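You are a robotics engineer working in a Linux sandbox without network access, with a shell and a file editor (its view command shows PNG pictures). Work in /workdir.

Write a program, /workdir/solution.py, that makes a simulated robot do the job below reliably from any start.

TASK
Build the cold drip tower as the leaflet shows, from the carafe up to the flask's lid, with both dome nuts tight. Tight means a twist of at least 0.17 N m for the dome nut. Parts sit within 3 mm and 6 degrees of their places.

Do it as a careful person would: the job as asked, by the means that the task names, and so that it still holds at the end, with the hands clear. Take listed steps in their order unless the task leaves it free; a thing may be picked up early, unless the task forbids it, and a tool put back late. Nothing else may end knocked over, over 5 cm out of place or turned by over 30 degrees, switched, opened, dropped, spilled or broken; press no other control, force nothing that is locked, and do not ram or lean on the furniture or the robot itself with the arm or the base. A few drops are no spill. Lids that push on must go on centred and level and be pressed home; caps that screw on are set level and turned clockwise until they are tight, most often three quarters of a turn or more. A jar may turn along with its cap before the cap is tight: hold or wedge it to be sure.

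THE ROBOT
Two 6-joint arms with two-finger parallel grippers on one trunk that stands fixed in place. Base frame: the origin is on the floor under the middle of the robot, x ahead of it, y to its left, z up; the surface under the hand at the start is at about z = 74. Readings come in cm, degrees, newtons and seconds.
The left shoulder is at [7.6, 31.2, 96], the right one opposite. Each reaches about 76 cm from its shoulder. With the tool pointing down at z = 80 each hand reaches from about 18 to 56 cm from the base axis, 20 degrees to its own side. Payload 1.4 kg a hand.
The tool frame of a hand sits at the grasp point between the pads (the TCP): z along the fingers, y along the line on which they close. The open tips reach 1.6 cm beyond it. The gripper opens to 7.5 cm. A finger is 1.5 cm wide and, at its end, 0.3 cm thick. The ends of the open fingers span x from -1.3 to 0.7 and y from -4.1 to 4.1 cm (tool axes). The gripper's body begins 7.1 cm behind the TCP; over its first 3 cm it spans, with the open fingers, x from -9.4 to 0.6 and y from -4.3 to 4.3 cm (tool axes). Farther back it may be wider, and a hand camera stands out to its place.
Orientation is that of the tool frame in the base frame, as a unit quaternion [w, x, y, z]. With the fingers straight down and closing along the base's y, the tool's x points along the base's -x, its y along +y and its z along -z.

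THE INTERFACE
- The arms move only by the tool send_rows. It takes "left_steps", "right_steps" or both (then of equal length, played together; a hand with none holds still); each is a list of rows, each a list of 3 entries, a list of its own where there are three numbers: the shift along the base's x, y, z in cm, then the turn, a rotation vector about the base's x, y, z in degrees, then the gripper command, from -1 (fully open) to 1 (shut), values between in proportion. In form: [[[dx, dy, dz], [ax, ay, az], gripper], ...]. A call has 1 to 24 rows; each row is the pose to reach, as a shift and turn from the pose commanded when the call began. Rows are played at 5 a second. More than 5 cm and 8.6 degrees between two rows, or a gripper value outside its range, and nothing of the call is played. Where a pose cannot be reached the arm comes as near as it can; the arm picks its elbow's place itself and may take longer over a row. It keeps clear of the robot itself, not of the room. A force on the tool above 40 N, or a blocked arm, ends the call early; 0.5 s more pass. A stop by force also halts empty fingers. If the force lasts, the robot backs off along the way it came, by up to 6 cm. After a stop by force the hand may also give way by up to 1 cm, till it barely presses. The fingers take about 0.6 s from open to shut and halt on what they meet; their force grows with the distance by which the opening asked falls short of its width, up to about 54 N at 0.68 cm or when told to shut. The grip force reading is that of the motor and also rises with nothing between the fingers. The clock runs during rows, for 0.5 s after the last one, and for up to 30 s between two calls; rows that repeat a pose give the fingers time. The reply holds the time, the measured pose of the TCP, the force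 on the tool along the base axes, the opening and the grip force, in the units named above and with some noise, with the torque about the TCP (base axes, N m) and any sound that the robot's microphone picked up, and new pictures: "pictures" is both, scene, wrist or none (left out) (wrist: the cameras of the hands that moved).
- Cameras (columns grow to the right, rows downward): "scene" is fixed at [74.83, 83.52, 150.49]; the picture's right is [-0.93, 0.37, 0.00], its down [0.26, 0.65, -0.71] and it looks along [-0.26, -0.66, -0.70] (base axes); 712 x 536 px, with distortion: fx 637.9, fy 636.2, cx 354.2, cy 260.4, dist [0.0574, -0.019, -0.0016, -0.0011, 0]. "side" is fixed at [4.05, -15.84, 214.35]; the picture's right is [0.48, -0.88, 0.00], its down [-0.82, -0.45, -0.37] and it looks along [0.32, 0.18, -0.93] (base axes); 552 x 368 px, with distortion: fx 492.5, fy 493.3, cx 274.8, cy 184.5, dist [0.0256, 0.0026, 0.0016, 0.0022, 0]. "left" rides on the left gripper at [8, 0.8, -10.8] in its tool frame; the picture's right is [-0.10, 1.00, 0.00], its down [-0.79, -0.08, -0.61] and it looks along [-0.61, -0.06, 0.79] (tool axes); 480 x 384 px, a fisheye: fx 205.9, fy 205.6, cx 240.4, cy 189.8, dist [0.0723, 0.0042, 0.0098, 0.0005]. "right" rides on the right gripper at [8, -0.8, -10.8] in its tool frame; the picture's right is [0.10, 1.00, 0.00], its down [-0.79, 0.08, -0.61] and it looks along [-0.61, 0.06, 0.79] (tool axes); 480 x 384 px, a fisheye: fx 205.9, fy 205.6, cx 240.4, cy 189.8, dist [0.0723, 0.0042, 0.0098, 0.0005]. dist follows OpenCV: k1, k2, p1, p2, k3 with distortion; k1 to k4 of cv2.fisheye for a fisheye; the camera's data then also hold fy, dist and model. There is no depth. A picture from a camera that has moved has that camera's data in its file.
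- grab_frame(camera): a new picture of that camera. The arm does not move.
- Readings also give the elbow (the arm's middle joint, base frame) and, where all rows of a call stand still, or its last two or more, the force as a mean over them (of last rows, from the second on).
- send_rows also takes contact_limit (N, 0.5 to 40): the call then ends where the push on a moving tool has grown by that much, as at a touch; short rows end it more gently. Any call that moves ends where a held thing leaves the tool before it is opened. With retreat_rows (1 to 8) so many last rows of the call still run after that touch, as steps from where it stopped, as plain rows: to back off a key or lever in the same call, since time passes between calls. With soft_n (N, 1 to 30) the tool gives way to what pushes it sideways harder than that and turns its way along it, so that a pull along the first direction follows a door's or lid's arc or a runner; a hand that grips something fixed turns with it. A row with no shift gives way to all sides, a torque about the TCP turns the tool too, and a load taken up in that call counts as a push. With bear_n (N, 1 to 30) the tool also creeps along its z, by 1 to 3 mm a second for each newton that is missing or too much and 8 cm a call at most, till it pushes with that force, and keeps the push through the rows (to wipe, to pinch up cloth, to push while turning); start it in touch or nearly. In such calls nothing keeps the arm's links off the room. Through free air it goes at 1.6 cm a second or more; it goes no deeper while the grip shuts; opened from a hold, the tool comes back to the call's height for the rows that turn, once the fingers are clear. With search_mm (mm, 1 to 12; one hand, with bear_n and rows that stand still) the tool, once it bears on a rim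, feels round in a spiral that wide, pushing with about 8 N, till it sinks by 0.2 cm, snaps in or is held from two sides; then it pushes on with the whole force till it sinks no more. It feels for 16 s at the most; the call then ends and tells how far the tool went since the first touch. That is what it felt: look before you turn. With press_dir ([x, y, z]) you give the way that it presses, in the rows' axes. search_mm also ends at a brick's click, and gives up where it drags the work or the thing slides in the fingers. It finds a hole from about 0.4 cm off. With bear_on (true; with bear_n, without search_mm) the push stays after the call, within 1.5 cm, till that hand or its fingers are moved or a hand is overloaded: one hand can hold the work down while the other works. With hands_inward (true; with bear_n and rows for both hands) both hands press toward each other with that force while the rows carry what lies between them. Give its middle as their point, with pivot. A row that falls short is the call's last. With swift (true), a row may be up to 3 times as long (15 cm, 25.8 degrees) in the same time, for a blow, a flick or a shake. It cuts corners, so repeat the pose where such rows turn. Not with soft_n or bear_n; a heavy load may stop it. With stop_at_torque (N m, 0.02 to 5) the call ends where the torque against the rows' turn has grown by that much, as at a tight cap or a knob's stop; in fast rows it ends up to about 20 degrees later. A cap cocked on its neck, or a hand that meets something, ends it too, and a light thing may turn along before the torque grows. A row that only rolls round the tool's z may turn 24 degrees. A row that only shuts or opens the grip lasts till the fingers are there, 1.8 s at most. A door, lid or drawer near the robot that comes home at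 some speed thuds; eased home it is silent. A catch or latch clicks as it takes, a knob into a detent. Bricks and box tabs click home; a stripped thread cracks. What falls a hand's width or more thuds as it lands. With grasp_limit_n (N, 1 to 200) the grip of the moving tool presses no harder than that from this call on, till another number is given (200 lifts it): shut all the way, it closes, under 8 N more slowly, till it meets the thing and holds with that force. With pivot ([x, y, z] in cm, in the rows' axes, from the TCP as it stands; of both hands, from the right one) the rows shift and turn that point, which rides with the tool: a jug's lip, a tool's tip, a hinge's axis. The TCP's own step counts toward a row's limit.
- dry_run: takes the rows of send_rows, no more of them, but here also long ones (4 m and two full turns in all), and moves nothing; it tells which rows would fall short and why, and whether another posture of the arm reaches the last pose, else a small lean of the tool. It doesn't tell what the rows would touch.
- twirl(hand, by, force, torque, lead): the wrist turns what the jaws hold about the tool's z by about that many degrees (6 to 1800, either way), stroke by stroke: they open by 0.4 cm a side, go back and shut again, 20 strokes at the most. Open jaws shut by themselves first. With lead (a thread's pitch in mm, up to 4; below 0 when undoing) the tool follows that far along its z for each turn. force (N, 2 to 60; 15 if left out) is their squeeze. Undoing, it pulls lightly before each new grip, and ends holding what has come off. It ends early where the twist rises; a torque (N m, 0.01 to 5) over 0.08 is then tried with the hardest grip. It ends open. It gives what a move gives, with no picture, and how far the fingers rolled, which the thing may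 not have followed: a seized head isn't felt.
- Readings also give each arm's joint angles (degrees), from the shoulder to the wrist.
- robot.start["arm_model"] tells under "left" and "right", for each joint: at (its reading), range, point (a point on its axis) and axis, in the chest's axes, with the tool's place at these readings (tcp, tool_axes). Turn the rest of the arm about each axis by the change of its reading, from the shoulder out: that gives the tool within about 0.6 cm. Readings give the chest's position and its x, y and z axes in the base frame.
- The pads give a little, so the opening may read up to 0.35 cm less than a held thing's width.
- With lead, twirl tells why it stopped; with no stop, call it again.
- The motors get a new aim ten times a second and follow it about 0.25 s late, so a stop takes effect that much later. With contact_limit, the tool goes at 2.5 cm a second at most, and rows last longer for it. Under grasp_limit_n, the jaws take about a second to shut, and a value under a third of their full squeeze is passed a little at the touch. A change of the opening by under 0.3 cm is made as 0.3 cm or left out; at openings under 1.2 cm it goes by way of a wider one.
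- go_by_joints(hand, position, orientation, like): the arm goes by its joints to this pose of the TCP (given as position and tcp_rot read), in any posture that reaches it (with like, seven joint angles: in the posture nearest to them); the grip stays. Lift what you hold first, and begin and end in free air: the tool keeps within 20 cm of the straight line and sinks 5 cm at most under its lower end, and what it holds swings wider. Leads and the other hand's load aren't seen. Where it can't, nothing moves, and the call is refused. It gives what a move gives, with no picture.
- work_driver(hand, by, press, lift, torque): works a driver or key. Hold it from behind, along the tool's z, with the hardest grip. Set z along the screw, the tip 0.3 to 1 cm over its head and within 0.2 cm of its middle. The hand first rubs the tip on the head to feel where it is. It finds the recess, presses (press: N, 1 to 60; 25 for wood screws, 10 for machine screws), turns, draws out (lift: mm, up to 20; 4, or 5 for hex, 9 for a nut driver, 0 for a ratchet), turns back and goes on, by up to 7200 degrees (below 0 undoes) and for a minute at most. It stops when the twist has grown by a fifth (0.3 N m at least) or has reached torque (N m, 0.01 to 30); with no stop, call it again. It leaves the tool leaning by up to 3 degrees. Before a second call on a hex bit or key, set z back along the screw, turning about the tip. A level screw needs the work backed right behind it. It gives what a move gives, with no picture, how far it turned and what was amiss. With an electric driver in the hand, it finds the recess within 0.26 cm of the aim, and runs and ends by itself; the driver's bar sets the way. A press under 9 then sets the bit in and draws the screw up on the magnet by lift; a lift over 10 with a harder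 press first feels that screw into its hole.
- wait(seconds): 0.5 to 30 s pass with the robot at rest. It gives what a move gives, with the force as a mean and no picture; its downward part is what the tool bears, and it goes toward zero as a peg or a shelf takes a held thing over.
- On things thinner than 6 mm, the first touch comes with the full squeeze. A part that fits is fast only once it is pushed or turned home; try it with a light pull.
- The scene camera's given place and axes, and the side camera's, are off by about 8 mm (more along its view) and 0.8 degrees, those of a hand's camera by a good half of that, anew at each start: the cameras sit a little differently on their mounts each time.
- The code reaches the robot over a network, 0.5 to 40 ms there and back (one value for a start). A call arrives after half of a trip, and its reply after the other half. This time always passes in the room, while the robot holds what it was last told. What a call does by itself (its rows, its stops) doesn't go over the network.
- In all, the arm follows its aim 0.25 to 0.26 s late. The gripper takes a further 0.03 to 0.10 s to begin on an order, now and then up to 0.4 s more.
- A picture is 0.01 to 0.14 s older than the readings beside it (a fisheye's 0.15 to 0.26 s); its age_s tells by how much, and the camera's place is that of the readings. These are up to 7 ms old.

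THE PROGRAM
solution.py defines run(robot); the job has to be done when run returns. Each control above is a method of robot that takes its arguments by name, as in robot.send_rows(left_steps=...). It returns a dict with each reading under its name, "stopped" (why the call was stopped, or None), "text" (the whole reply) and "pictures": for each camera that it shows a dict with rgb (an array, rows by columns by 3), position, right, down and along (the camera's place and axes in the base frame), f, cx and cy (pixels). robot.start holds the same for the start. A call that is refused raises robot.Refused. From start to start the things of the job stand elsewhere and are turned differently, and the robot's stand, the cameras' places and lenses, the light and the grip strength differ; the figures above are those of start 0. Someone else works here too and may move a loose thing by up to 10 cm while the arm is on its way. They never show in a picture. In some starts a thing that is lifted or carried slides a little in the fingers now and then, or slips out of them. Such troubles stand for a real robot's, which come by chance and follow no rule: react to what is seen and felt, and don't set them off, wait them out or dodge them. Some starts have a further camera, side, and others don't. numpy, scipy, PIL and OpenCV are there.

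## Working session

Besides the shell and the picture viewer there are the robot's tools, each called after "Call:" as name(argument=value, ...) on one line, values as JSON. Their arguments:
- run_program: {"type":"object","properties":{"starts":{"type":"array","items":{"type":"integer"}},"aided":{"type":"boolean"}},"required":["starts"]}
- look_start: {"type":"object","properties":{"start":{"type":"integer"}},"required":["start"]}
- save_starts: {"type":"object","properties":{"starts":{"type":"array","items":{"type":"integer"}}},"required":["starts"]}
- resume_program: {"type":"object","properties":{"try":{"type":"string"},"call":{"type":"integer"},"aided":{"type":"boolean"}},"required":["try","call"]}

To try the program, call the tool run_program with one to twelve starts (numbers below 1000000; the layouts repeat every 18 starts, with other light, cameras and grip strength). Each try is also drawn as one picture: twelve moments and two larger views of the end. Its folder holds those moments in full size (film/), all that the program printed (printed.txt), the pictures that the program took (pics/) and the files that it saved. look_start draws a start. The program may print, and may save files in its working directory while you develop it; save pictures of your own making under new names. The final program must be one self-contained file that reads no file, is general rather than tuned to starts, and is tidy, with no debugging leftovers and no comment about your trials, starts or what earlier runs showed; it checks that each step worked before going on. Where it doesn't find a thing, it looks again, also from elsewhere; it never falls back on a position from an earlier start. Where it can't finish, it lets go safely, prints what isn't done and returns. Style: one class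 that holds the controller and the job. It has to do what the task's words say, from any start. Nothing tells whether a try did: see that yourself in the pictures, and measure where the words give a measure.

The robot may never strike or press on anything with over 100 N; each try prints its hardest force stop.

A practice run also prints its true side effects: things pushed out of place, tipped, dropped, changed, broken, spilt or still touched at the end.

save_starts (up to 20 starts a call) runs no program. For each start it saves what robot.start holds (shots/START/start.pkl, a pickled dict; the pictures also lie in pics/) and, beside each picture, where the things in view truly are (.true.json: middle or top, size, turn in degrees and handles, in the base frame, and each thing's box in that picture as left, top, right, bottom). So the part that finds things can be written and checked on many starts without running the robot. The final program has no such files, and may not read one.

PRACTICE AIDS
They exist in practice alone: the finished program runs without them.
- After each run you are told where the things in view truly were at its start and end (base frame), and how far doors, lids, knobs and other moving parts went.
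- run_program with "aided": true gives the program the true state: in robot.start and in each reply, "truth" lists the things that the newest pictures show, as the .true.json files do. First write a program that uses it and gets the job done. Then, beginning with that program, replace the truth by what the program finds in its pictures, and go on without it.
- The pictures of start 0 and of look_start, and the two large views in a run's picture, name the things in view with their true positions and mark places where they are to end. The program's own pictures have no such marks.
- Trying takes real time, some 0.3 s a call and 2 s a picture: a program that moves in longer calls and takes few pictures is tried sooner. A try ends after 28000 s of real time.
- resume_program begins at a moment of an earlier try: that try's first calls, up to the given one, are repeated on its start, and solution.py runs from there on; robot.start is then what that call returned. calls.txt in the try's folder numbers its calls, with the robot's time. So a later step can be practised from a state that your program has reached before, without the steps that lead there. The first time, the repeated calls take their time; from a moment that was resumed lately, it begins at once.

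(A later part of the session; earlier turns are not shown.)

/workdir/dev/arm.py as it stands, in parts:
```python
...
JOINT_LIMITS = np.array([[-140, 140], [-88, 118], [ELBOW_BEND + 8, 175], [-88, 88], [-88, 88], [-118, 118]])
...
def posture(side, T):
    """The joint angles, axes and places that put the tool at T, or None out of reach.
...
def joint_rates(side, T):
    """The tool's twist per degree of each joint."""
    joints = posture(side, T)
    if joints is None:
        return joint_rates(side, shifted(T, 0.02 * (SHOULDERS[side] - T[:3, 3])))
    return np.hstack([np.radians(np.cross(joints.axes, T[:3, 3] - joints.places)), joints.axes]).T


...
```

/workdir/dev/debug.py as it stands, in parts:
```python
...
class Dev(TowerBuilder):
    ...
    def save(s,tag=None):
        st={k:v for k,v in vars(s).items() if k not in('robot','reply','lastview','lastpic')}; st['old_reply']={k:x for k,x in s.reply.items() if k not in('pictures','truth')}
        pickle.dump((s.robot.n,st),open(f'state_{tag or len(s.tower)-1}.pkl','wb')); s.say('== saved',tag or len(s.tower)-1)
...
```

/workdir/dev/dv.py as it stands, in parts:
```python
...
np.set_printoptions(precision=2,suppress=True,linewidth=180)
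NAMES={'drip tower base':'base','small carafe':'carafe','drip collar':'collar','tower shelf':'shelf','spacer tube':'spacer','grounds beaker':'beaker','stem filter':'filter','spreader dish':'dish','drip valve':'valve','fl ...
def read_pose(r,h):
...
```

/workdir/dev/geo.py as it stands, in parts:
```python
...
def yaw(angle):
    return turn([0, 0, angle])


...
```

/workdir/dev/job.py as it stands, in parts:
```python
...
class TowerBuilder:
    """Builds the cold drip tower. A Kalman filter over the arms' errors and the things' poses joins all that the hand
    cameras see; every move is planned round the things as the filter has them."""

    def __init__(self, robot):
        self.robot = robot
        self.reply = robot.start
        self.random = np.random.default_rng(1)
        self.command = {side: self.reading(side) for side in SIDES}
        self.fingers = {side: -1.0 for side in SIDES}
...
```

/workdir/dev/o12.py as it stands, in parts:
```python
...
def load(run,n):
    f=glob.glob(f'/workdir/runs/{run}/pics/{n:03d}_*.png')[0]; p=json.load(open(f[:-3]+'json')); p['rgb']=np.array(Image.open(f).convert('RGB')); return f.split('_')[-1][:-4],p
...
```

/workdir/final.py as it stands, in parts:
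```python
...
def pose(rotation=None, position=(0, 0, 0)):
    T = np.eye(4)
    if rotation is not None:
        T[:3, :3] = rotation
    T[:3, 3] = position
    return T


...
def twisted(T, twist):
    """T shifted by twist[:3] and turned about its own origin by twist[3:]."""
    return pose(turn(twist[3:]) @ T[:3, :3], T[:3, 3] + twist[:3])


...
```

```bash
cd /workdir; grep -e PROBE -e TROUBLE -e FIND -e LOST -e "pick " -e tight runs/065_start220/log.txt | sed 's/  */ /g; s/drip towe/B/; s/dome nut/N/; s/\[ /[/g' | cut -c1-270 | head -48
```

```text
[418 538s] pick nut left az -77 tilt 36 worst 2.2 [28.36 -16.54 74.45]
[451 584s] PROBE push 1.5 J [25.5, 34.9, 0.0, 47.6, 76.9, 54.7, -67.0] F [-6.3, 1.2, -5.4] tq [-0.11, -0.18, 0.02] lag [-0.02 0.34 -0.25 0.99 0.49 0.14] tool-nut [0.03 0.41 1.96] [('B', [38.3, 2.5, 87.8], 17.0, 0), ('N', [45.8, 4.9, 102.3], 69.0, 0)]
[453 587s] PROBE push 0 J [44.8, 39.4, 0.0, 40.8, 83.0, 132.2, 78.6] F [-1.8, 3.5, -3.3] tq [-0.1, -0.14, -0.04] lag [-0.62 0.56 -0.22 1.79 1.21 0.2 ] tool-nut [0.14 -0.78 2.3 ] [('B', [38.3, 2.5, 87.8], 17.0, 0), ('N', [45.8, 4.9, 102.3], 69.0, 0)]
[462 598s] PROBE push 1.5 J [22.6, 35.6, 0.0, 48.7, 78.2, 46.2, -75.5] F [-16.9, 3.4, -2.3] tq [-0.32, -0.77, -0.08] lag [-0.24 0.39 -0.41 1.8 0.84 -0.87] tool-nut [0.19 0.42 2.04] [('B', [38.4, 2.3, 87.9], 17.0, 1), ('N', [45.9, 4.4, 102.4], -69.0, 1)]
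[464 602s] PROBE push 0 J [45.0, 38.9, 0.0, 41.7, 83.1, 132.5, 78.5] F [3.4, -2.6, 1.4] tq [-0.07, 0.0, -0.06] lag [-0.43 0.37 -0.17 1.17 0.97 0.3 ] tool-nut [-0.12 -0.73 2.27] [('B', [38.3, 2.6, 87.8], 17.0, 0), ('N', [45.8, 4.9, 102.3], -55.0, 0)]
[472 611s] PROBE push 1.5 J [22.5, 35.8, 0.0, 48.2, 78.1, 46.1, -75.9] F [-13.6, 3.0, -1.7] tq [-0.34, -0.78, -0.11] lag [-0.38 0.48 -0.59 2. 1.34 -1.01] tool-nut [0.37 0.32 2.17] [('B', [38.5, 2.4, 87.9], 16.0, 1), ('N', [46.0, 4.2, 102.4], 168.0, 1)]
[474 615s] PROBE push 0 J [45.1, 38.3, 0.0, 42.8, 83.3, 132.7, 78.8] F [-3.7, 6.0, -2.8] tq [-0.1, -0.03, 0.04] lag [-0.16 0.14 -0.17 0.87 0.68 -0.05] tool-nut [-0.41 -0.53 2.3 ] [('B', [38.4, 2.7, 87.8], 16.0, 0), ('N', [45.8, 4.9, 102.2], 176.0, 0)]
[480 623s] PROBE push 1.5 J [22.6, 36.4, 0.0, 46.4, 77.9, 44.6, -75.8] F [-18.4, 3.6, -2.7] tq [-0.39, -0.9, -0.07] lag [-0.57 1.01 -1.32 3.88 1.98 -0.59] tool-nut [0.71 -0.3 2.83] [('B', [38.6, 2.7, 88.0], 14.0, 2), ('N', [46.3, 4.1, 102.4], 33.0, 2)]
[482 627s] PROBE push 0 J [45.0, 38.5, 0.0, 42.9, 83.2, 132.5, 78.0] F [-3.4, 4.0, -3.0] tq [-0.07, -0.05, -0.01] lag [-0.17 0.11 0.03 0.45 0.05 0.47] tool-nut [-0.4 -0.55 2.11] [('B', [38.7, 3.5, 87.8], 12.0, 0), ('N', [46.3, 5.1, 102.2], 40.0, 0)]
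[486 633s] PROBE push 1.5 J [21.2, 38.6, 0.0, 41.8, 77.1, 44.9, -81.6] F [-12.8, 6.2, -0.2] tq [-0.45, -0.94, -0.05] lag [-2.84 0.78 -2.38 5.03 7.29 -2.38] tool-nut [3.28 0.04 3.48] [('B', [41.5, 7.3, 88.0], -17.0, 2), ('N', [48.8, 4.5, 102.4], -94.0, 2)]
[488 637s] PROBE push 0 J [45.0, 37.6, 0.0, 44.0, 82.8, 132.6, 77.7] F [-5.5, 6.6, -4.2] tq [-0.09, -0.05, 0.02] lag [-0.01 -0.07 -0.16 0.31 0.04 0.21] tool-nut [-0.57 -0.35 2.31] [('B', [42.1, 8.2, 87.8], -20.0, 0), ('N', [49.5, 5.5, 102.2], -94.0, 0)]
[491 639s] PROBE push 0 J [40.6, 12.7, 0.0, 84.7, 37.9, 113.6, 27.5] F [0.9, -1.9, 1.6] tq [0.06, 0.0, 0.01] lag [-0.05 0.11 0.15 -0.08 -0.1 -0.27] tool-nut [-0.66 -0.15 2.03] [('B', [42.1, 8.2, 87.8], -20.0, 0), ('N', [49.5, 5.5, 102.2], -94.0, 0)]
[491 639s] TROUBLE RuntimeError('the nut is not to be seen where it should be') centre_on:952 < screw:981 < screw:91 < add_part:1029 < add_part:114 < noted:75
[491 639s] FIND TOWER
[494 643s] FIND AGAIN nut [46.12 4.39 100.97]
[496 647s] pick nut left az -29 tilt 38 worst 2.9 [48.01 5.86 102.1 ]
[506 661s] TROUBLE RuntimeError('stopped in row 6 (left hand): the held thing left the tool; the commanded pose is now the measured one') drive:447 < follow:452 < glide:456 < pick:641 < pick:63 < fetch:754 < add_part:1021 < add_part:114 < noted:75
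[506 661s] LOST nut [49.7 5.08 105.18] gap 0.0
[507 662s] FIND AGAIN nut [49.7 5.08 100.4 ]
[518 677s] PROBE push 1.5 J [20.8, 36.1, 0.0, 48.5, 69.1, 49.6, -62.0] F [-7.5, 0.3, -0.1] tq [-0.12, -0.14, 0.03] lag [-0.11 0.28 -0.47 0.78 1.21 -0.05] tool-nut [-0.01 0.48 1.99] [('B', [42.1, 8.2, 87.8], -20.0, 0), ('N', [49.4, 5.5, 102.1], 140.0, 0)]
[520 681s] PROBE push 0 J [40.7, 37.7, 0.0, 44.5, 72.6, 130.3, 63.9] F [-1.8, 2.9, -1.8] tq [-0.02, 0.01, -0.04] lag [-0.01 -0.03 -0.15 0.44 0.29 0.16] tool-nut [-0.48 -0.32 2.3 ] [('B', [42.1, 8.2, 87.8], -20.0, 0), ('N', [49.4, 5.5, 102.1], 140.0, 0)]
[524 688s] PROBE push 1.5 J [20.9, 35.6, 0.0, 49.3, 68.5, 49.6, -62.1] F [-6.4, 0.8, -0.6] tq [-0.07, 0.03, 0.05] lag [-0.12 0.22 -0.71 1.12 1.52 -0.14] tool-nut [-0.01 0.47 2.12] [('B', [42.1, 8.2, 87.8], -20.0, 0), ('N', [49.4, 5.5, 102.1], 19.0, 0)]
[526 691s] PROBE push 0 J [40.7, 38.3, 0.0, 43.5, 73.4, 130.4, 64.0] F [-2.2, 3.2, -2.2] tq [-0.01, -0.01, -0.04] lag [-0.09 -0.01 -0.17 0.17 0.12 0. ] tool-nut [-0.41 -0.34 2.32] [('B', [42.1, 8.2, 87.8], -20.0, 0), ('N', [49.4, 5.5, 102.1], 19.0, 0)]
[531 698s] PROBE push 1.5 J [20.8, 35.2, 0.0, 49.6, 68.2, 49.2, -62.0] F [-7.0, 0.8, -0.2] tq [-0.02, -0.08, 0.02] lag [-0.09 0.23 -0.96 1.59 1.76 -0.08] tool-nut [-0.02 0.44 2.37] [('B', [42.1, 8.2, 87.8], -20.0, 0), ('N', [49.4, 5.5, 102.0], -102.0, 0)]
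[533 702s] PROBE push 0 J [40.8, 37.6, 0.0, 45.0, 72.4, 130.5, 63.7] F [-3.0, 3.9, -2.0] tq [-0.06, -0.01, -0.04] lag [-0.05 -0.03 -0.16 0.28 0.38 0.2 ] tool-nut [-0.44 -0.31 2.3 ] [('B', [42.1, 8.2, 87.8], -20.0, 0), ('N', [49.4, 5.5, 102.0], -102.0, 0)]
[537 708s] PROBE push 1.5 J [20.8, 35.9, 0.0, 49.1, 68.8, 49.8, -62.1] F [-6.1, 1.5, -0.8] tq [-0.02, 0.02, 0.03] lag [-0.18 0.06 -0.53 0.65 1.1 -0.14] tool-nut [0.02 0.58 1.97] [('B', [42.1, 8.2, 87.8], -20.0, 0), ('N', [49.4, 5.5, 102.0], 138.0, 0)]
[539 711s] PROBE push 0 J [40.7, 37.4, 0.0, 45.2, 72.4, 130.2, 63.8] F [3.8, -1.6, 2.1] tq [-0.02, 0.02, -0.04] lag [0.01 -0.11 -0.22 0.46 0.21 0.15] tool-nut [-0.52 -0.26 2.36] [('B', [42.1, 8.2, 87.8], -20.0, 0), ('N', [49.4, 5.5, 102.0], 138.0, 0)]
[543 717s] PROBE push 1.5 J [20.9, 35.7, 0.0, 50.0, 68.1, 49.8, -62.1] F [-4.8, 0.6, -0.1] tq [-0.05, -0.09, 0.02] lag [-0.18 0.17 -0.39 0.63 1.24 -0.19] tool-nut [0.01 0.5 1.84] [('B', [42.1, 8.2, 87.8], -20.0, 0), ('N', [49.4, 5.5, 101.9], 17.0, 0)]
[545 721s] PROBE push 0 J [40.8, 37.3, 0.0, 45.6, 71.9, 130.5, 63.9] F [-1.9, 2.5, -2.3] tq [-0.04, 0.0, -0.02] lag [-0.03 -0.03 -0.15 0.29 0.43 0.09] tool-nut [-0.49 -0.34 2.29] [('B', [42.1, 8.2, 87.8], -20.0, 0), ('N', [49.4, 5.5, 101.9], 17.0, 0)]
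[549 727s] PROBE push 1.5 J [20.8, 36.2, 0.0, 48.9, 68.9, 49.6, -62.3] F [-7.3, 1.3, -0.2] tq [-0.02, -0.14, 0.05] lag [-0.25 0.15 -0.56 0.86 1.08 -0.02] tool-nut [0.07 0.52 1.99] [('B', [42.1, 8.2, 87.8], -20.0, 0), ('N', [49.4, 5.5, 101.9], -104.0, 0)]
[551 731s] PROBE push 0 J [40.8, 37.8, 0.0, 44.8, 72.6, 130.1, 64.1] F [-2.4, 2.1, -1.6] tq [-0.02, 0.01, -0.08] lag [-0.02 0.04 -0.16 0.56 0.07 0.08] tool-nut [-0.52 -0.4 2.3 ] [('B', [42.1, 8.2, 87.8], -20.0, 0), ('N', [49.4, 5.5, 101.9], -104.0, 0)]
[557 739s] PROBE push 1.5 J [20.8, 36.0, 0.0, 49.6, 68.4, 49.5, -62.1] F [-5.2, 0.3, 0.1] tq [-0.06, -0.11, 0.03] lag [-0.17 0.19 -0.41 0.84 0.94 -0.15] tool-nut [0.01 0.5 1.86] [('B', [42.1, 8.2, 87.8], -20.0, 0), ('N', [49.4, 5.5, 101.9], 136.0, 0)]
[559 742s] PROBE push 0 J [40.7, 37.1, 0.0, 46.3, 71.2, 130.4, 63.6] F [-1.3, 3.2, -2.1] tq [-0.06, -0.03, -0.07] lag [-0.1 -0.03 -0.15 0.47 0.44 0.31] tool-nut [-0.45 -0.35 2.28] [('B', [42.1, 8.2, 87.8], -20.0, 0), ('N', [49.4, 5.5, 101.9], 136.0, 0)]
[563 748s] PROBE push 1.5 J [20.8, 35.3, 0.0, 50.9, 67.5, 49.6, -62.0] F [-5.4, 1.1, -0.4] tq [-0.05, 0.04, 0.05] lag [-0.13 0.15 -0.46 0.9 1.24 -0.21] tool-nut [-0.05 0.51 1.87] [('B', [42.1, 8.2, 87.8], -20.0, 0), ('N', [49.4, 5.5, 101.8], 16.0, 0)]
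[565 752s] PROBE push 0 J [40.8, 37.5, 0.0, 45.6, 72.0, 130.4, 63.8] F [-1.9, 2.2, -1.5] tq [0.01, -0.01, -0.04] lag [-0.05 -0.02 -0.14 0.22 0.16 0.17] tool-nut [-0.5 -0.36 2.29] [('B', [42.1, 8.2, 87.8], -20.0, 0), ('N', [49.4, 5.5, 101.8], 16.0, 0)]
[569 755s] PROBE push 1.5 J [37.5, 20.6, 0.0, 75.3, 41.2, 116.7, 31.4] F [-3.0, 1.1, 0.2] tq [-0.04, -0.06, 0.1] lag [-0.55 0. -0.51 0.56 1.64 -1. ] tool-nut [-0.47 0.03 1.8 ] [('B', [42.1, 8.2, 87.8], -20.0, 0), ('N', [49.4, 5.5, 101.8], -11.0, 0)]
[571 756s] PROBE push 1.5 J [29.7, 14.8, 0.0, 84.5, 30.5, 86.2, -4.0] F [2.1, -2.3, 0.2] tq [0.01, 0.18, 0.03] lag [-0.58 0.23 -0.65 0.59 1.57 -0.68] tool-nut [-0.39 0.26 1.83] [('B', [42.1, 8.2, 87.8], -20.0, 0), ('N', [49.4, 5.5, 101.8], -49.0, 0)]
[573 758s] PROBE push 1.5 J [22.5, 24.7, 0.0, 68.9, 48.4, 57.5, -41.8] F [-5.6, 0.6, -1.0] tq [-0.05, -0.13, 0.1] lag [-0.31 0.2 -0.49 0.47 1.3 -0.19] tool-nut [-0.17 0.48 1.84] [('B', [42.1, 8.2, 87.8], -20.0, 0), ('N', [49.4, 5.5, 101.8], -88.0, 0)]
[575 760s] PROBE push 1.5 J [20.8, 35.5, 0.0, 50.7, 67.4, 49.5, -61.9] F [-5.4, 1.1, 0.1] tq [-0.08, -0.08, 0.05] lag [-0.18 0.2 -0.51 0.97 1.21 -0.34] tool-nut [0.03 0.48 1.95] [('B', [42.1, 8.2, 87.8], -20.0, 0), ('N', [49.4, 5.5, 101.8], -104.0, 0)]
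[577 763s] PROBE push 0 J [40.7, 37.7, 0.0, 45.4, 72.2, 130.4, 63.9] F [-2.2, 2.1, -2.2] tq [-0.01, -0.03, -0.02] lag [-0.07 -0.05 -0.15 0.2 0.03 0.02] tool-nut [-0.5 -0.33 2.3 ] [('B', [42.1, 8.2, 87.8], -20.0, 0), ('N', [49.4, 5.5, 101.8], -104.0, 0)]
[582 767s] PROBE push 1.5 J [38.3, 22.2, 0.0, 72.6, 44.4, 119.2, 35.9] F [2.1, -1.4, 3.8] tq [-0.04, 0.15, 0.1] lag [-0.44 0.11 -0.53 0.71 1.39 -1.01] tool-nut [-0.61 -0.13 1.86] [('B', [42.1, 8.2, 87.8], -20.0, 0), ('N', [49.4, 5.5, 101.8], -127.0, 0)]
[584 769s] PROBE push 1.5 J [30.7, 14.2, 0.0, 85.4, 29.5, 89.5, -0.4] F [2.1, -1.5, 1.3] tq [-0.02, 0.16, 0.06] lag [-0.53 0.27 -0.67 0.95 1.76 -0.63] tool-nut [-0.48 0.18 1.84] [('B', [42.1, 8.2, 87.8], -20.0, 0), ('N', [49.4, 5.5, 101.8], -165.0, 0)]
[586 771s] PROBE push 1.5 J [23.1, 22.4, 0.0, 72.7, 44.3, 60.1, -36.9] F [-1.4, -0.2, 0.3] tq [-0.07, 0.0, -0.01] lag [-0.3 0.19 -0.52 0.75 1.53 -0.56] tool-nut [-0.26 0.48 1.84] [('B', [42.1, 8.2, 87.8], -20.0, 0), ('N', [49.4, 5.5, 101.7], 157.0, 0)]
[588 772s] PROBE push 1.5 J [20.8, 35.4, 0.0, 50.9, 67.4, 49.5, -61.9] F [-6.9, 0.9, 0.1] tq [-0.19, -0.05, 0.04] lag [-0.12 0.21 -0.51 0.96 1.12 -0.13] tool-nut [-0.06 0.47 1.96] [('B', [42.1, 8.2, 87.8], -20.0, 0), ('N', [49.4, 5.5, 101.7], 136.0, 0)]
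[590 776s] PROBE push 0 J [40.7, 36.9, 0.0, 46.8, 71.3, 130.3, 63.7] F [-1.9, 1.3, -1.8] tq [-0.03, 0.0, 0.0] lag [-0.02 -0.13 -0.15 0.2 0.26 0.17] tool-nut [-0.56 -0.25 2.3 ] [('B', [42.1, 8.2, 87.8], -20.0, 0), ('N', [49.4, 5.5, 101.7], 136.0, 0)]
[594 779s] PROBE push 1.5 J [39.4, 25.9, 0.0, 66.6, 51.2, 123.9, 44.4] F [0.7, -0.8, 1.9] tq [-0.13, -0.07, 0.09] lag [-0.41 0.01 -0.6 0.55 1.43 -1.39] tool-nut [-0.58 -0.14 1.98] [('B', [42.1, 8.2, 87.8], -20.0, 0), ('N', [49.4, 5.5, 101.7], 120.0, 0)]
[596 780s] PROBE push 1.5 J [32.3, 14.5, 0.0, 84.8, 30.2, 95.7, 5.8] F [3.2, -2.1, 4.8] tq [0.06, 0.2, 0.09] lag [-0.52 0.24 -0.81 0.88 1.81 -0.49] tool-nut [-0.53 0.13 1.98] [('B', [42.1, 8.2, 87.8], -20.0, 0), ('N', [49.4, 5.5, 101.7], 82.0, 0)]
[598 782s] PROBE push 1.5 J [24.2, 19.2, 0.0, 77.8, 38.4, 64.8, -29.1] F [-1.4, 0.4, 0.0] tq [0.01, 0.09, -0.01] lag [-0.35 0.17 -0.7 0.95 1.76 -0.61] tool-nut [-0.33 0.47 1.96] [('B', [42.1, 8.2, 87.8], -20.0, 0), ('N', [49.4, 5.5, 101.7], 44.0, 0)]
```

```bash
cd /workdir; grep -rh "joints allow" runs/0[0-4]*/log.txt | cut -c1-300 | sed 's/^\[[0-9]* [0-9]*s\]//' | sort | uniq -c | sort -rn | head -5; python3 - <<'E'
import pickle,glob
for n in (463,481,487):
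    r=pickle.load(open(f'/workdir/runs/065_start220/p{n}.pkl','rb'))['read']
    print(n,{k:v for k,v in r.items() if not k.startswith('chest') and k!='arm_model'})
E
```

```text
    105  REPLY right joints allow a turn about the tool's z of [120.0, -110.0]
     57  REPLY left joints allow a turn about the tool's z of [120.0, -120.0]
     44  REPLY left joints allow a turn about the tool's z of [110.0, -120.0]
     37  REPLY right joints allow a turn about the tool's z of [120.0, -120.0]
     33  REPLY left joints allow a turn about the tool's z of [120.0, -110.0]Traceback (most recent call last):
  File "<stdin>", line 3, in <module>
FileNotFoundError: [Errno 2] No such file or directory: '/workdir/runs/065_start220/p463.pkl'
```

```bash
cd /workdir; ls runs/065_start220 | grep -v "^f" | head -70 | tr '\n' ' '; python3 - <<'E'
import pickle,glob
for n in (462,480,486):
    r=pickle.load(open(f'/workdir/runs/065_start220/p{n}.pkl','rb'))['read']
    print(n,{k:v for k,v in r.items() if not k.startswith('chest') and k!='arm_model'})
import json
r=pickle.load(open(f'/workdir/runs/065_start220/p462.pkl','rb'))['read']
print(r.get('arm_model',{}).get('left'))
from PIL import Image
import numpy as np
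Image.fromarray(np.hstack([pickle.load(open(f'/workdir/runs/065_start220/p{n}.pkl','rb'))['pic']['rgb'] for n in (462,480,486)])).save('v/s.png')
E
```

```text
calls.txt log.txt p451.pkl p453.pkl p462.pkl p464.pkl p472.pkl p474.pkl p480.pkl p482.pkl p486.pkl p488.pkl p491.pkl p518.pkl p520.pkl p524.pkl p526.pkl p531.pkl p533.pkl p537.pkl p539.pkl p543.pkl p545.pkl p549.pkl p551.pkl p557.pkl p559.pkl p563.pkl p565.pkl p569.pkl p571.pkl p573.pkl p575.pkl p577.pkl p582.pkl p584.pkl p586.pkl p588.pkl p590.pkl p594.pkl p596.pkl p598.pkl p600.pkl p602.pkl p606.pkl p608.pkl p610.pkl p612.pkl p614.pkl p618.pkl p620.pkl p622.pkl p624.pkl p626.pkl p630.pkl p632.pkl p634.pkl p636.pkl pics printed.txt solution.py state_10.pkl state_t1.pkl state_t2.pkl 462 {'stopped': None, 'time': 597.8, 'left_position': [45.98, 4.2, 104.25], 'left_tcp_rot': [0.291, 0.73, 0.558, -0.267], 'left_contact_force': [-16.9, 3.4, -2.3], 'left_torque': [-0.32, -0.77, -0.08], 'left_finger_gap': 2.32, 'left_gripper_force': 16.4, 'left_joint angles': [22.6, 35.6, 0.0, 48.7, 78.2, 46.2, -75.5], 'left_elbow': [22.0, 23.29, 117.49], 'right_position': [31.85, -27.19, 103.75], 'right_tcp_rot': [0.205, 0.062, 0.977, -0.019], 'right_contact_force': [-0.9, -1.1, -0.6], 'right_torque': [-0.02, -0.03, 0.02], 'right_finger_gap': 0.85, 'right_gripper_force': 0.0, 'right_joint angles': [8.2, -13.0, 0.0, 103.4, 66.8, 96.8, 14.1], 'right_elbow': [2.1, -30.62, 121.71], 'taken': '', "right joints allow a turn about the tool's z of": [110.0, -140.0], "left joints allow a turn about the tool's z of": [40.0, -20.0], 'left_mean force': [-0.16, 1.08, 0.46], 'right_mean force': [-0.45, 0.04, -1.2]}
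480 {'stopped': None, 'time': 623.0, 'left_position': [46.48, 3.6, 105.03], 'left_tcp_rot': [0.309, 0.731, 0.545, -0.271], 'left_contact_force': [-18.4, 3.6, -2.7], 'left_torque': [-0.39, -0.9, -0.07], 'left_finger_gap': 2.28, 'left_gripper_force': 16.8, 'left_joint angles': [22.6, 36.4, 0.0, 46.4, 77.9, 44.6, -75.8], 'left_elbow': [22.3, 23.2, 117.2], 'right_position': [31.84, -27.2, 103.72], 'right_tcp_rot': [0.204, 0.062, 0.977, -0.019], 'right_contact_force': [1.1, 0.1, -0.2], 'right_torque': [0.03, -0.03, 0.04], 'right_finger_gap': 0.85, 'right_gripper_force': 0.0, 'right_joint angles': [8.2, -13.0, 0.0, 103.4, 66.8, 96.8, 14.1], 'right_elbow': [2.1, -30.62, 121.71], 'taken': '', "right joints allow a turn about the tool's z of": [110.0, -140.0], "left joints allow a turn about the tool's z of": [40.0, -20.0], 'left_mean force': [-0.16, 1.08, 0.46], 'right_mean force': [-0.45, 0.04, -1.2]}
486 {'stopped': None, 'time': 633.2, 'left_position': [49.05, 4.03, 105.86], 'left_tcp_rot': [0.345, 0.754, 0.507, -0.234], 'left_contact_force': [-12.8, 6.2, -0.2], 'left_torque': [-0.45, -0.94, -0.05], 'left_finger_gap': 2.35, 'left_gripper_force': 19.9, 'left_joint angles': [21.2, 38.6, 0.0, 41.8, 77.1, 44.9, -81.6], 'left_elbow': [23.2, 23.31, 116.6], 'right_position': [31.84, -27.21, 103.72], 'right_tcp_rot': [0.204, 0.062, 0.977, -0.019], 'right_contact_force': [-0.8, 0.8, -0.9], 'right_torque': [0.01, -0.02, 0.02], 'right_finger_gap': 0.85, 'right_gripper_force': 0.0, 'right_joint angles': [8.2, -13.0, 0.0, 103.4, 66.8, 96.8, 14.1], 'right_elbow': [2.1, -30.62, 121.71], 'taken': '', "right joints allow a turn about the tool's z of": [110.0, -140.0], "left joints allow a turn about the tool's z of": [30.0, 0.0], 'left_mean force': [-0.16, 1.08, 0.46], 'right_mean force': [-0.45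, 0.04, -1.2]}
{'at': [29.96, 14.03, 0.0, 90.85, 74.82, 89.65, 29.75], 'range': [[-148.0, 173.0], [-88.0, 118.0], [0.0, 0.0], [2.0, 175.0], [-88.0, 88.0], [2.0, 178.0], [-118.0, 118.0]], 'point': [[6.0, 30.0, -4.09], [7.73, 29.0, 0.0], [7.73, 29.0, 0.0], [13.28, 25.8, 25.61], [35.13, 13.21, 25.12], [38.58, 11.22, 17.74], [35.17, 13.16, 14.19]], 'axis': [[0.0, 0.0, -1.0], [0.4994, 0.8664, 0.0], [0.0, 0.0, 0.0], [0.4994, 0.8664, 0.0], [0.4994, 0.8664, 0.0], [0.8664, -0.4994, 0.0052], [-0.0014, 0.0079, 1.0]], 'slides': [False, False, False, False, False, False, False], 'tcp': [30.79, 13.08, 1.08], 'tool_axes': [[-1.0, 0.0037, -0.0015], [0.0037, 1.0, -0.0079], [0.0014, -0.0079, -1.0]]}
```

View /workdir/v/s.png

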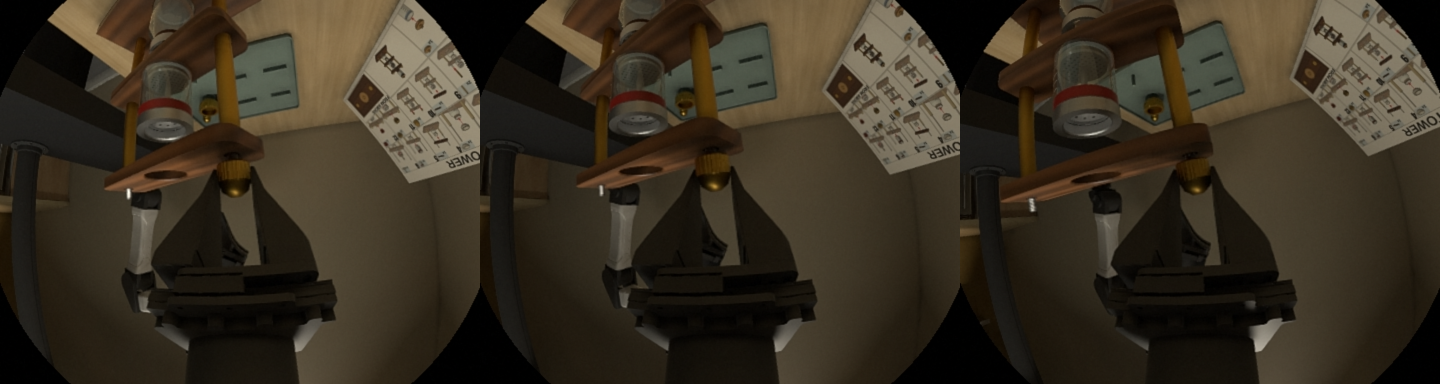

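```bash
cd /workdir/dev; cat > selfc.py <<'E'
import pickle,glob,numpy as np
rows=set()
for f in glob.glob('/workdir/runs/06[345]*/[fp][0-9]*.pkl')+glob.glob('/workdir/runs/05[0-9]*/f[0-9]*.pkl'):
    try: r=pickle.load(open(f,'rb'))['read']
    except Exception: continue
    for s in('left','right'):
        k=f"{s} joints allow a turn about the tool's z of"
        if k in r: rows.add((s=='left',*r[s+'_joint angles'],*r[k],r[s+'_finger_gap']))
A=np.array(list(rows)); np.save('selfc.npy',A); print(A.shape)
E
time python3 selfc.py; grep -n "^WRIST\|^UPPER\|^SHOULDER\|^FOREARM\|^ELBOW" arm.py geo.py; grep -n "def link_balls" -A14 plan.py arm.py; grep -n "def hand_shape" -B22 -A22 shapes.py
```

```text
(18405, 11)
arm.py:8:SHOULDERS = {'left': np.array([6.0, 30.0, 96.0]), 'right': np.array([6.0, -30.0, 96.0])}
arm.py:9:SHOULDER_OFFSET, UPPER_ARM, FOREARM, ELBOW_BEND, WRIST_LINK = 2.0, 26.4, 25.23, 13.76, 7.41
arm.py:10:WRIST_TO_TCP = np.array([4.4, 0.0, 16.65])
arm.py:93:def link_balls(joints):
arm.py-94-    """Centres and radii of balls that cover the arm from its upper link to the wrist and the motor that stands out from it."""
arm.py-95-    _, shoulder, elbow, knuckle, wrist, _ = joints.places
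arm.py-96-    centres = [(shoulder + elbow) / 2, elbow, *np.linspace(elbow, knuckle, 5)[1:], *(wrist + np.outer((-2, 1, 4, 7), joints.axes[4])),
arm.py-97-               0.7 * wrist + 0.3 * knuckle + 5.5 * joints.axes[4]]
arm.py-98-    return np.array(centres), np.array([5.0, 6.0, 4.5, 4.0, 4.0, 4.5, 4.0, 4.2, 3.7, 3.7, 3.2])
102-    tray=shape([slab(13.5, 15.1, 1.3, 0, TRAY_RIM, 'tray', opaque=False, spacing=3, shadowed=True)]),
103-    carafe=shape(lathe('glass', (2.92, 0), (2.92, 5.7), (2.11, 7.55)) + [band(2.13, 7.55, 8.56, 'brown')]),
104-    beaker=shape(lathe('glass', (1.9, 0), (1.9, 1.2), (2.8, 1.2), (2.8, 6.18)) + [band(2.82, 6.18, 7.19, 'maroon')]),
105-    flask=shape(lathe('glass', (1.13, 0), (1.13, 1.85), (2.89, 2.75), (2.89, 8.51)) + [band(2.91, 8.51, 9.5, 'blue')]),
106-    collar=shape(lathe('bright', (1.55, 0), (1.55, 0.87), (2.5, 0.87), (2.5, 2.18)) + [bore(2.19, 2.18, 'bright')]),
107-    dish=shape(lathe('white', (2.3, 0), (2.3, 0.65), (2.9, 0.65), (2.9, 1.7)) + [bore(2.13, 1.7, 'white')]),
108-    filter=shape(lathe('white', (2.37, 0), (2.37, 0.57), (0.3, 0.57), (0.3, 3.2), (0.69, 3.2), (0.69, 4.52), (0.54, 4.68))),
109-    seal=shape(lathe('red', (1.76, 0), (1.76, 1.46), (2.21, 1.46), (2.21, 2.25)) + [bore(1.21, 2.25, 'red')]),
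110-    lid=shape(lathe('beech', (2.45, 0), (2.45, 0.65), (2.94, 0.65), (2.94, 1.34), (2.83, 1.5), (0.78, 1.5), (0.78, 2.88), (0.58, 3.08))),
111-    valve=shape(lathe('brass', (0.1, 0), (0.72, 1.45), (1.97, 1.45), (1.97, 2.17), (2.48, 2.17), (2.48, 4)) + [bore(1.84, 4, 'brass')]),
112-    nut=shape(lathe('brass', (1.2, 0), (1.2, 1.15), (1.04, 1.72), (0.85, 2.02), (0.33, 2.37))),
113-    spacer=shape(lathe('brass', (0.79, 0), (0.79, 10.5))))
114-
115-# The pegs and cups on the trays that keep some parts upright.
116-HOLDERS = dict(spacer=cone(0.4, 0, 0.4, 3.0, None), valve=cone(1.7, 0, 1.7, 1.45, None), flask=cone(1.7, 0, 1.7, 1.75, None))
117-
118-# The tilts at which a part may come to lie when it falls.
119-TUMBLES = dict(carafe=(90,), beaker=(90,), flask=(90, 180), spacer=(90,), collar=(42, 90, 180), dish=(180,), filter=(112,),
120-               seal=(73, 180), lid=(144,), valve=(38, 90, 180), nut=(90, 180))
121-
122-
123-@lru_cache(maxsize=None)
124:def hand_shape(side, gap):
125-    """The gripper and its camera in the tool's frame."""
126-    tip = [(x, y, 1.62) for x in (0.65, -0.4) for y in (0, 0.3)]
127-    neck = [(0.65, 0, -1.13), (0.65, 0.78, -1.13), (-2.95, 0, -1.13), (-2.95, 0.6, -1.13)]
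128-    root = list(itertools.product((0.75, -6.2), (0, 2.65), (-4.7, -5.6)))
129-    horn = list(itertools.product((0.75, -9.4), (0, 2.65), (-4.7, -5.6))) + [(0.75, 0, -7.2), (-9.4, 0, -7.2)]
130-    solids = [hull((np.array(corners) + [0, gap / 2, 0]) * [1, sign, 1])
131-              for corners in (tip + neck, neck + root, horn) for sign in (-1, 1)]
132-    y = 0.8 if side == 'left' else -0.8
133-    solids += [box((-9.4, 0.8), (-3.2, 3.2), (-7.2, -5.3)), box((-9.4, 0.8), (-4.9, 4.9), (-8.8, -6.9)),
134-               box((-7.5, -1.3), (-3.1, 3.1), (-16, -8.8)), box((-1.3, 8), (-1.3, 1.3), (-11.5, -10.3), opaque=False),
135-               box((6.5, 9.5), (y - 1.2, y + 1.2), (-12.3, -9.3), opaque=False)]
136-    hand = shape(solids)
137-    most = max(len(solid.planes) for solid in solids)
138-    hand.planes = np.array([np.resize(solid.planes, (most, 4)) for solid in solids])
139-    hand.corners = np.vstack([solid.corners for solid in solids])
140-    hand.owners = np.concatenate([np.full(len(solid.corners), i) for i, solid in enumerate(solids)])
141-    return hand
142-
143-
144-def finger_outline(gap):
145-    """Points on the fingers' outline as their own camera sees it, with tangents, outward directions and colours."""
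146-    lines = (((0.63, 0.29, 1.52), (0.64, 0.75, -1.13), 12, 1), ((0.64, 0.75, -1.13), (0.65, 1.62, -3.2), 14, 1),
real	0m36.136s
user	0m1.750s
sys	0m1.791s
```

```bash
cd /workdir/dev; cat > selfc2.py <<'E'
import numpy as np
import matplotlib
E
python3 - <<'E'
import numpy as np
A=np.load('/workdir/dev/selfc.npy')
L,j1,j2,_,el,j4,hg,ro,a,b,gap=A.T
# expected limits from roll range alone
for sgn in(1,-1):
    ea=np.floor((118-sgn*ro)/10)*10; eb=-np.floor((118+sgn*ro)/10)*10
    print(sgn,np.mean(abs(np.minimum(ea,180)-a)<=10),np.mean(abs(np.maximum(eb,-180)-b)<=10))
print(np.unique(a),np.unique(b))
i=np.random.default_rng(0).choice(len(A),25)
np.set_printoptions(suppress=True,precision=0,linewidth=150)
print(A[i][:,[0,4,5,6,7,8,9]])
E
```

```text
1 0.578212442271122 0.6183645748437925
-1 0.6090736212985601 0.6118446074436295
[  0.  10.  20.  30.  40.  50.  60.  70.  80.  90. 100. 110. 120. 130.
 140. 150. 160. 170. 180. 190. 200. 210. 220. 230. 240.] [-240. -230. -220. -210. -200. -190. -180. -170. -160. -150. -140. -130.
 -120. -110. -100.  -90.  -80.  -70.  -60.  -50.  -40.  -30.  -20.  -10.
    0.]
[[   0.   57.   45.   89.    3.  110. -120.]
 [   0.   99.   54.   93.    5.  110. -130.]
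 [   1.   71.   70.   90.   -4.  110. -120.]
 [   0.   78.   57.   48.  -41.  160.  -70.]
 [   1.   88.   23.   62.  -47.   70. -170.]
 [   1.  126.   12.   92.    0.  120. -120.]
 [   1.  108.   54.   64.  -20.  100. -150.]
 [   0.   64.   81.   37.  -80.  210.  -30.]
 [   1.  110.   66.   90.    1.  130. -120.]
 [   1.   85.   78.  121.   81.  210.  -30.]
 [   1.   84.   56.   89.    3.  120. -120.]
 [   1.  117.   -1.   89.    3.  120. -120.]
 [   1.  127.  -18.   91.   -1.  120. -120.]
 [   1.   95.   72.   86.   -8.  110. -130.]
 [   0.   62.   82.   45.  -75.  200.  -40.]
 [   0.  129.   -9.  101.   12.  110. -130.]
 [   0.   78.   -1.   66.   -6.  120. -110.]
 [   1.   87.   77.  121.   81.  210.  -30.]
 [   0.   48.   79.   39.  -72.   40.  -40.]
 [   1.   71.   56.   96.   16.  140. -100.]
 [   1.   65.   82.  126.   75.  200.  -40.]
 [   0.  148.   -6.   76.  -10.  130. -110.]
 [   1.   98.   45.   98.   11.  130. -110.]
 [   0.   79.   32.   90.    5.  110. -120.]
 [   0.   53.   60.   97.   13.  100. -130.]]
```

```bash
cd /workdir/dev; cat > selfc.py <<'E'
import pickle,glob,numpy as np
rows=set()
for f in glob.glob('/workdir/runs/06[345]*/[fp][0-9]*.pkl')+glob.glob('/workdir/runs/05[0-9]*/f[0-9]*.pkl'):
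    try: r=pickle.load(open(f,'rb'))['read']
    except Exception: continue
    for s in('left','right'):
        k=f"{s} joints allow a turn about the tool's z of"
        if k in r and r[s+'_joint angles'][4]>55: rows.add((s=='left',*r[s+'_joint angles'],*r[k],*r[s+'_position'],*r[s+'_tcp_rot']))
A=np.array(list(rows)); np.save('selfc.npy',A); print(A.shape)
E
python3 selfc.py; cat > selfc2.py <<'E'
from plan import *
import arm
A=np.load('selfc.npy'); np.set_printoptions(suppress=True,precision=0,linewidth=170)
arm.JOINT_LIMITS[2,0]=2
out=[]
for r in A[np.abs(A[:,6]-90)>25]:
    side='left' if r[0] else 'right'; w,x,y,z=r[13:17]; T=pose(Rotation.from_quat([x,y,z,w]).as_matrix(),r[10:13])
    for sg,rep in((1,r[8]),(-1,r[9])):
        if abs(rep)>100: continue
        p0=posture(side,T@pose(yaw(rep))); p1=posture(side,T@pose(yaw(rep+10*sg)))
        if p0 and p1 and p1.margin>1.0: out.append([r[0],*r[4:8],rep,*p0.angles[2:],*p1.angles[2:],p1.margin])
out=np.array(out); print(len(out)); np.save('selfc_out.npy',out)
print(out[np.random.default_rng(0).choice(len(out),min(45,len(out)),replace=False)])
E
python3 selfc2.py
```

```text
(10442, 17)
26
[[   0.   92.   57.  143.   81. -100.   81.   61.  -54.  -11.   82.   61.  -54.  -20.   27.]
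 [   0.   92.   57.  143.   81. -100.   81.   61.  -54.  -11.   83.   60.  -54.  -20.   27.]
 [   1.  103.   82.  122.   30.  -10.  104.   76.   15.  -24.  105.   76.  -12.  -15.   12.]
 [   1.   91.   82.  132.  108.   40.   83.   83.   42.  -68.   82.   83.   42.  -59.    5.]
 [   1.  103.   82.  122.   30.  -10.  104.   76.   14.  -24.  105.   76.  -12.  -15.   12.]
 [   0.   47.   68.   41.  -58.   80.   21.   81.   51.   16.   27.   78.   51.   25.    1.]
 [   1.  103.   82.  122.   30.  -10.  104.   76.   14.  -24.  105.   76.  -12.  -15.   12.]
 [   1.   42.   77.   45.  -82.    0.   42.   77.  -45.   82.   35.   81.  -45.   72.    3.]
 [   1.   89.   64.  132.  105.  100.   71.   70.   42.  -10.   71.   70.   42.   -1.   18.]
 [   1.   49.   78.   46.  -76.  -20.   38.   83.  -44.   56.   32.   86.  -44.   47.    2.]
 [   1.  103.   82.  122.   30.  -10.  104.   76.   14.  -24.  105.   76.  -12.  -15.   12.]
 [   1.   79.   77.  130.  100.  100.   63.   82.   39.   -5.   64.   82.   39.    4.    6.]
 [   0.   92.   57.  143.   81. -100.   81.   61.  -54.  -11.   83.   60.  -54.  -20.   27.]
 [   1.  103.   81.  122.   29.  -10.  104.   76.   14.  -23.  105.   76.  -12.  -15.   12.]
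 [   0.   92.   57.  143.   81. -100.   81.   61.  -54.  -11.   83.   60.  -54.  -20.   27.]
 [   1.  103.   82.  122.   30.  -10.  104.   76.   14.  -24.  105.   76.  -12.  -15.   12.]
 [   1.   48.   78.   46.  -76.  -20.   37.   83.  -44.   57.   30.   87.  -44.   47.    1.]
 [   1.  103.   82.  122.   30.  -10.  104.   76.   14.  -24.  105.   76.  -12.  -15.   12.]
 [   1.  103.   82.  122.   30.  -10.  104.   76.   15.  -24.  105.   76.  -12.  -15.   12.]
 [   0.   92.   57.  143.   81. -100.   81.   61.  -54.  -11.   83.   60.  -54.  -20.   27.]
 [   1.  103.   82.  122.   30.  -10.  104.   76.   14.  -24.  105.   76.  -12.  -15.   12.]
 [   0.   92.   57.  143.   81. -100.   81.   61.  -54.  -11.   83.   60.  -54.  -20.   27.]
 [   0.   92.   57.  143.   81. -100.   82.   61.  -54.  -11.   83.   60.  -54.  -20.   27.]
 [   0.   92.   57.  143.   81. -100.   82.   61.  -54.  -11.   83.   60.  -54.  -20.   27.]
 [   1.  103.   82.  122.   30.  -10.  104.   76.   14.  -24.  105.   76.  -12.  -15.   12.]
 [   1.  103.   82.  122.   30.  -10.  104.   76.   14.  -24.  105.   76.  -12.  -15.   12.]]
```

```bash
cd /workdir/dev; cat > q2.py <<'E'
from plan import *
import pickle,re
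np.set_printoptions(suppress=True,precision=1,linewidth=170)
for l in open('/workdir/runs/065_start220/log.txt'):
    m=re.match(r'\[(\d+) .*PROBE push (\S+) .*lag \[(.*?)\]',l)
    if not m or int(m.group(1))>545: continue
    r=pickle.load(open(f'/workdir/runs/065_start220/p{m.group(1)}.pkl','rb'))['read']
    w,x,y,z=r['left_tcp_rot']; T=pose(Rotation.from_quat([x,y,z,w]).as_matrix(),r['left_position'])
    C=twisted(T,np.array(m.group(3).split(),float)); a,b=posture('left',T),posture('left',C)
    J=joint_rates('left',T); W=np.r_[np.array(r['left_contact_force'])/100,np.radians(r['left_torque'])]*180/np.pi
    print(m.group(1),m.group(2),'read',a.angles,'cmd-read',b.angles-a.angles,'ext tq',W@J,r['left_joint angles'][3:])
E
python3 q2.py; sed -n 66,92p arm.py
```

```text
451 1.5 read [-25.5  34.9  47.6  76.9 -35.2  67. ] cmd-read [ 0.1  0.6 -0.8  1.2  0.6  0.3] ext tq [-1.1  1.7  2.2  1.5 -0.1 -0.2] [47.6, 76.9, 54.7, -67.0]
453 0 read [-44.9  39.2  41.   82.9  42.2 -78.5] cmd-read [-0.2  0.   0.1  2.2  0.5 -0.4] ext tq [0.8 1.  1.2 0.8 0.  0.1] [40.8, 83.0, 132.2, 78.6]
462 1.5 read [-22.6  35.5  48.7  78.2 -43.8  75.5] cmd-read [-0.   1.6 -2.6  3.5  1.1  1.6] ext tq [-3.1 -1.2  2.1  3.  -0.8 -0.1] [48.7, 78.2, 46.2, -75.5]
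464 0 read [-45.1  38.9  41.8  83.1  42.6 -78.4] cmd-read [-0.1  0.4 -0.5  2.   0.2 -0.5] ext tq [-0.1 -0.3 -1.  -1.1  0.  -0.2] [41.7, 83.1, 132.5, 78.5]
472 1.5 read [-22.6  35.8  48.1  78.3 -43.9  76. ] cmd-read [ 0.   1.8 -2.6  4.1  1.   1.9] ext tq [-2.4 -1.2  1.4  2.2 -0.6  0. ] [48.2, 78.1, 46.1, -75.9]
474 0 read [-45.1  38.3  42.7  83.4  42.7 -78.9] cmd-read [-0.1  0.7 -0.9  1.3  0.1  0. ] ext tq [1.4 0.6 1.5 1.6 0.1 0.2] [42.8, 83.3, 132.7, 78.8]
480 1.5 read [-22.5  36.4  46.5  77.9 -45.5  75.9] cmd-read [ 0.   1.5 -1.3  4.5  2.5  2. ] ext tq [-3.5 -1.4  2.1  3.1 -0.9 -0.1] [46.4, 77.9, 44.6, -75.8]
482 0 read [-45.   38.5  42.7  83.3  42.4 -78. ] cmd-read [-0.2  0.4 -0.7  1.2  0.4 -0.8] ext tq [ 0.6  0.8  1.4  1.2 -0.1  0.2] [42.9, 83.2, 132.5, 78.0]
486 1.5 read [-21.1  38.5  42.   77.1 -45.1  81.6] cmd-read [-0.9  1.9 -0.7  9.4  1.5  2.9] ext tq [-0.7 -2.3  0.6  1.9 -0.4  0.2] [41.8, 77.1, 44.9, -81.6]
488 0 read [-45.   37.8  43.6  83.2  42.6 -77.9] cmd-read [-0.2  0.6 -0.6  0.5  0.3 -0.4] ext tq [ 1.1  1.1  2.2  2.  -0.   0.3] [44.0, 82.8, 132.6, 77.7]
491 0 read [-40.6  12.6  84.9  37.8  23.7 -27.6] cmd-read [ 0.1 -0.4  0.2 -0.1 -0.3  0.3] ext tq [-0.5 -0.5 -0.9 -0.6 -0.1 -0. ] [84.7, 37.9, 113.6, 27.5]
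518 1.5 read [-20.8  35.9  48.8  69.  -40.3  61.9] cmd-read [ 0.2  1.  -1.2  1.9  0.2  0.5] ext tq [-1.7 -0.7  0.8  1.3 -0.6 -0.3] [48.5, 69.1, 49.6, -62.0]
520 0 read [-40.7  37.7  44.5  72.7  40.3 -63.8] cmd-read [-0.1  0.8 -1.2  1.   0.2 -0.2] ext tq [0.7 0.6 1.  0.8 0.1 0.2] [44.5, 72.6, 130.3, 63.9]
524 1.5 read [-20.8  35.6  49.2  68.7 -40.4  62.1] cmd-read [ 0.1  1.5 -1.6  2.2  0.4  0.5] ext tq [-1.2 -0.2  1.   1.4 -0.5 -0.3] [49.3, 68.5, 49.6, -62.1]
526 0 read [-40.7  38.5  43.1  73.7  40.4 -64. ] cmd-read [-0.1 -0.2  0.6 -0.2  0.1 -0.1] ext tq [0.7 0.7 1.1 1.  0.1 0.2] [43.5, 73.4, 130.4, 64.0]
531 1.5 read [-20.8  35.2  49.6  68.2 -40.8  62. ] cmd-read [-0.   1.9 -1.9  2.6  0.8  0.5] ext tq [-1.4 -0.6  0.9  1.4 -0.5 -0.3] [49.6, 68.2, 49.2, -62.0]
533 0 read [-40.8  37.5  45.   72.3  40.4 -63.7] cmd-read [-0.1  0.7 -1.   1.   0.1 -0.4] ext tq [0.8 0.5 1.2 1.1 0.1 0.2] [45.0, 72.4, 130.5, 63.7]
537 1.5 read [-20.8  36.   48.9  69.1 -40.3  62.2] cmd-read [-0.1  0.7 -0.5  1.1  0.2  0.2] ext tq [-0.8 -0.1  1.1  1.4 -0.3 -0.3] [49.1, 68.8, 49.8, -62.1]
539 0 read [-40.7  37.3  45.3  72.3  40.2 -63.8] cmd-read [-0.2  0.9 -1.1  0.8  0.3 -0.3] ext tq [ 0.3 -0.6 -1.1 -1.   0.2 -0.1] [45.2, 72.4, 130.2, 63.8]
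543 1.5 read [-20.9  35.6  50.   68.1 -40.1  62. ] cmd-read [ 0.1  1.  -1.3  1.9  0.   0.4] ext tq [-0.9 -0.4  0.6  0.9 -0.3 -0.2] [50.0, 68.1, 49.8, -62.1]
545 0 read [-40.8  37.4  45.6  72.   40.5 -64. ] cmd-read [-0.   0.7 -1.1  1.  -0.  -0.2] ext tq [0.5 0.8 1.1 0.8 0.  0.1] [45.6, 71.9, 130.5, 63.9]

@lru_cache(maxsize=None)
def usual_rates(side):
    return joint_rates(side, pose(tool_axes(0, 30), SHOULDERS[side] * [0, 0.6, 0] + [42, 0, 88]))


def error_rates(side, T):
    """How an arm's errors twist the true tool away from a reading T: six joint offsets, a constant and a wandering twist."""
    rates = joint_rates(side, T)
    rates[:3] -= usual_rates(side)[:3]
    return np.hstack([rates, np.eye(6), np.eye(6)])


def give(side, T, force, torque=(0, 0, 0)):
    """The twist by which the command has to lead the soft arm for the tool to exert this force and torque."""
    rates = joint_rates(side, T)
    return rates @ (rates.T @ np.r_[np.degrees(force) / 100, torque] / JOINT_STIFFNESS)


def leaning_on(side, T, force):
    """The command at which the soft arm, held up at T, exerts this force."""
    bend = joint_rates(side, T)[:3].T @ np.degrees(force) / 100 / JOINT_STIFFNESS
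    for _ in range(4):
        T = twisted(T, joint_rates(side, T) @ bend / 4)
    return T
```

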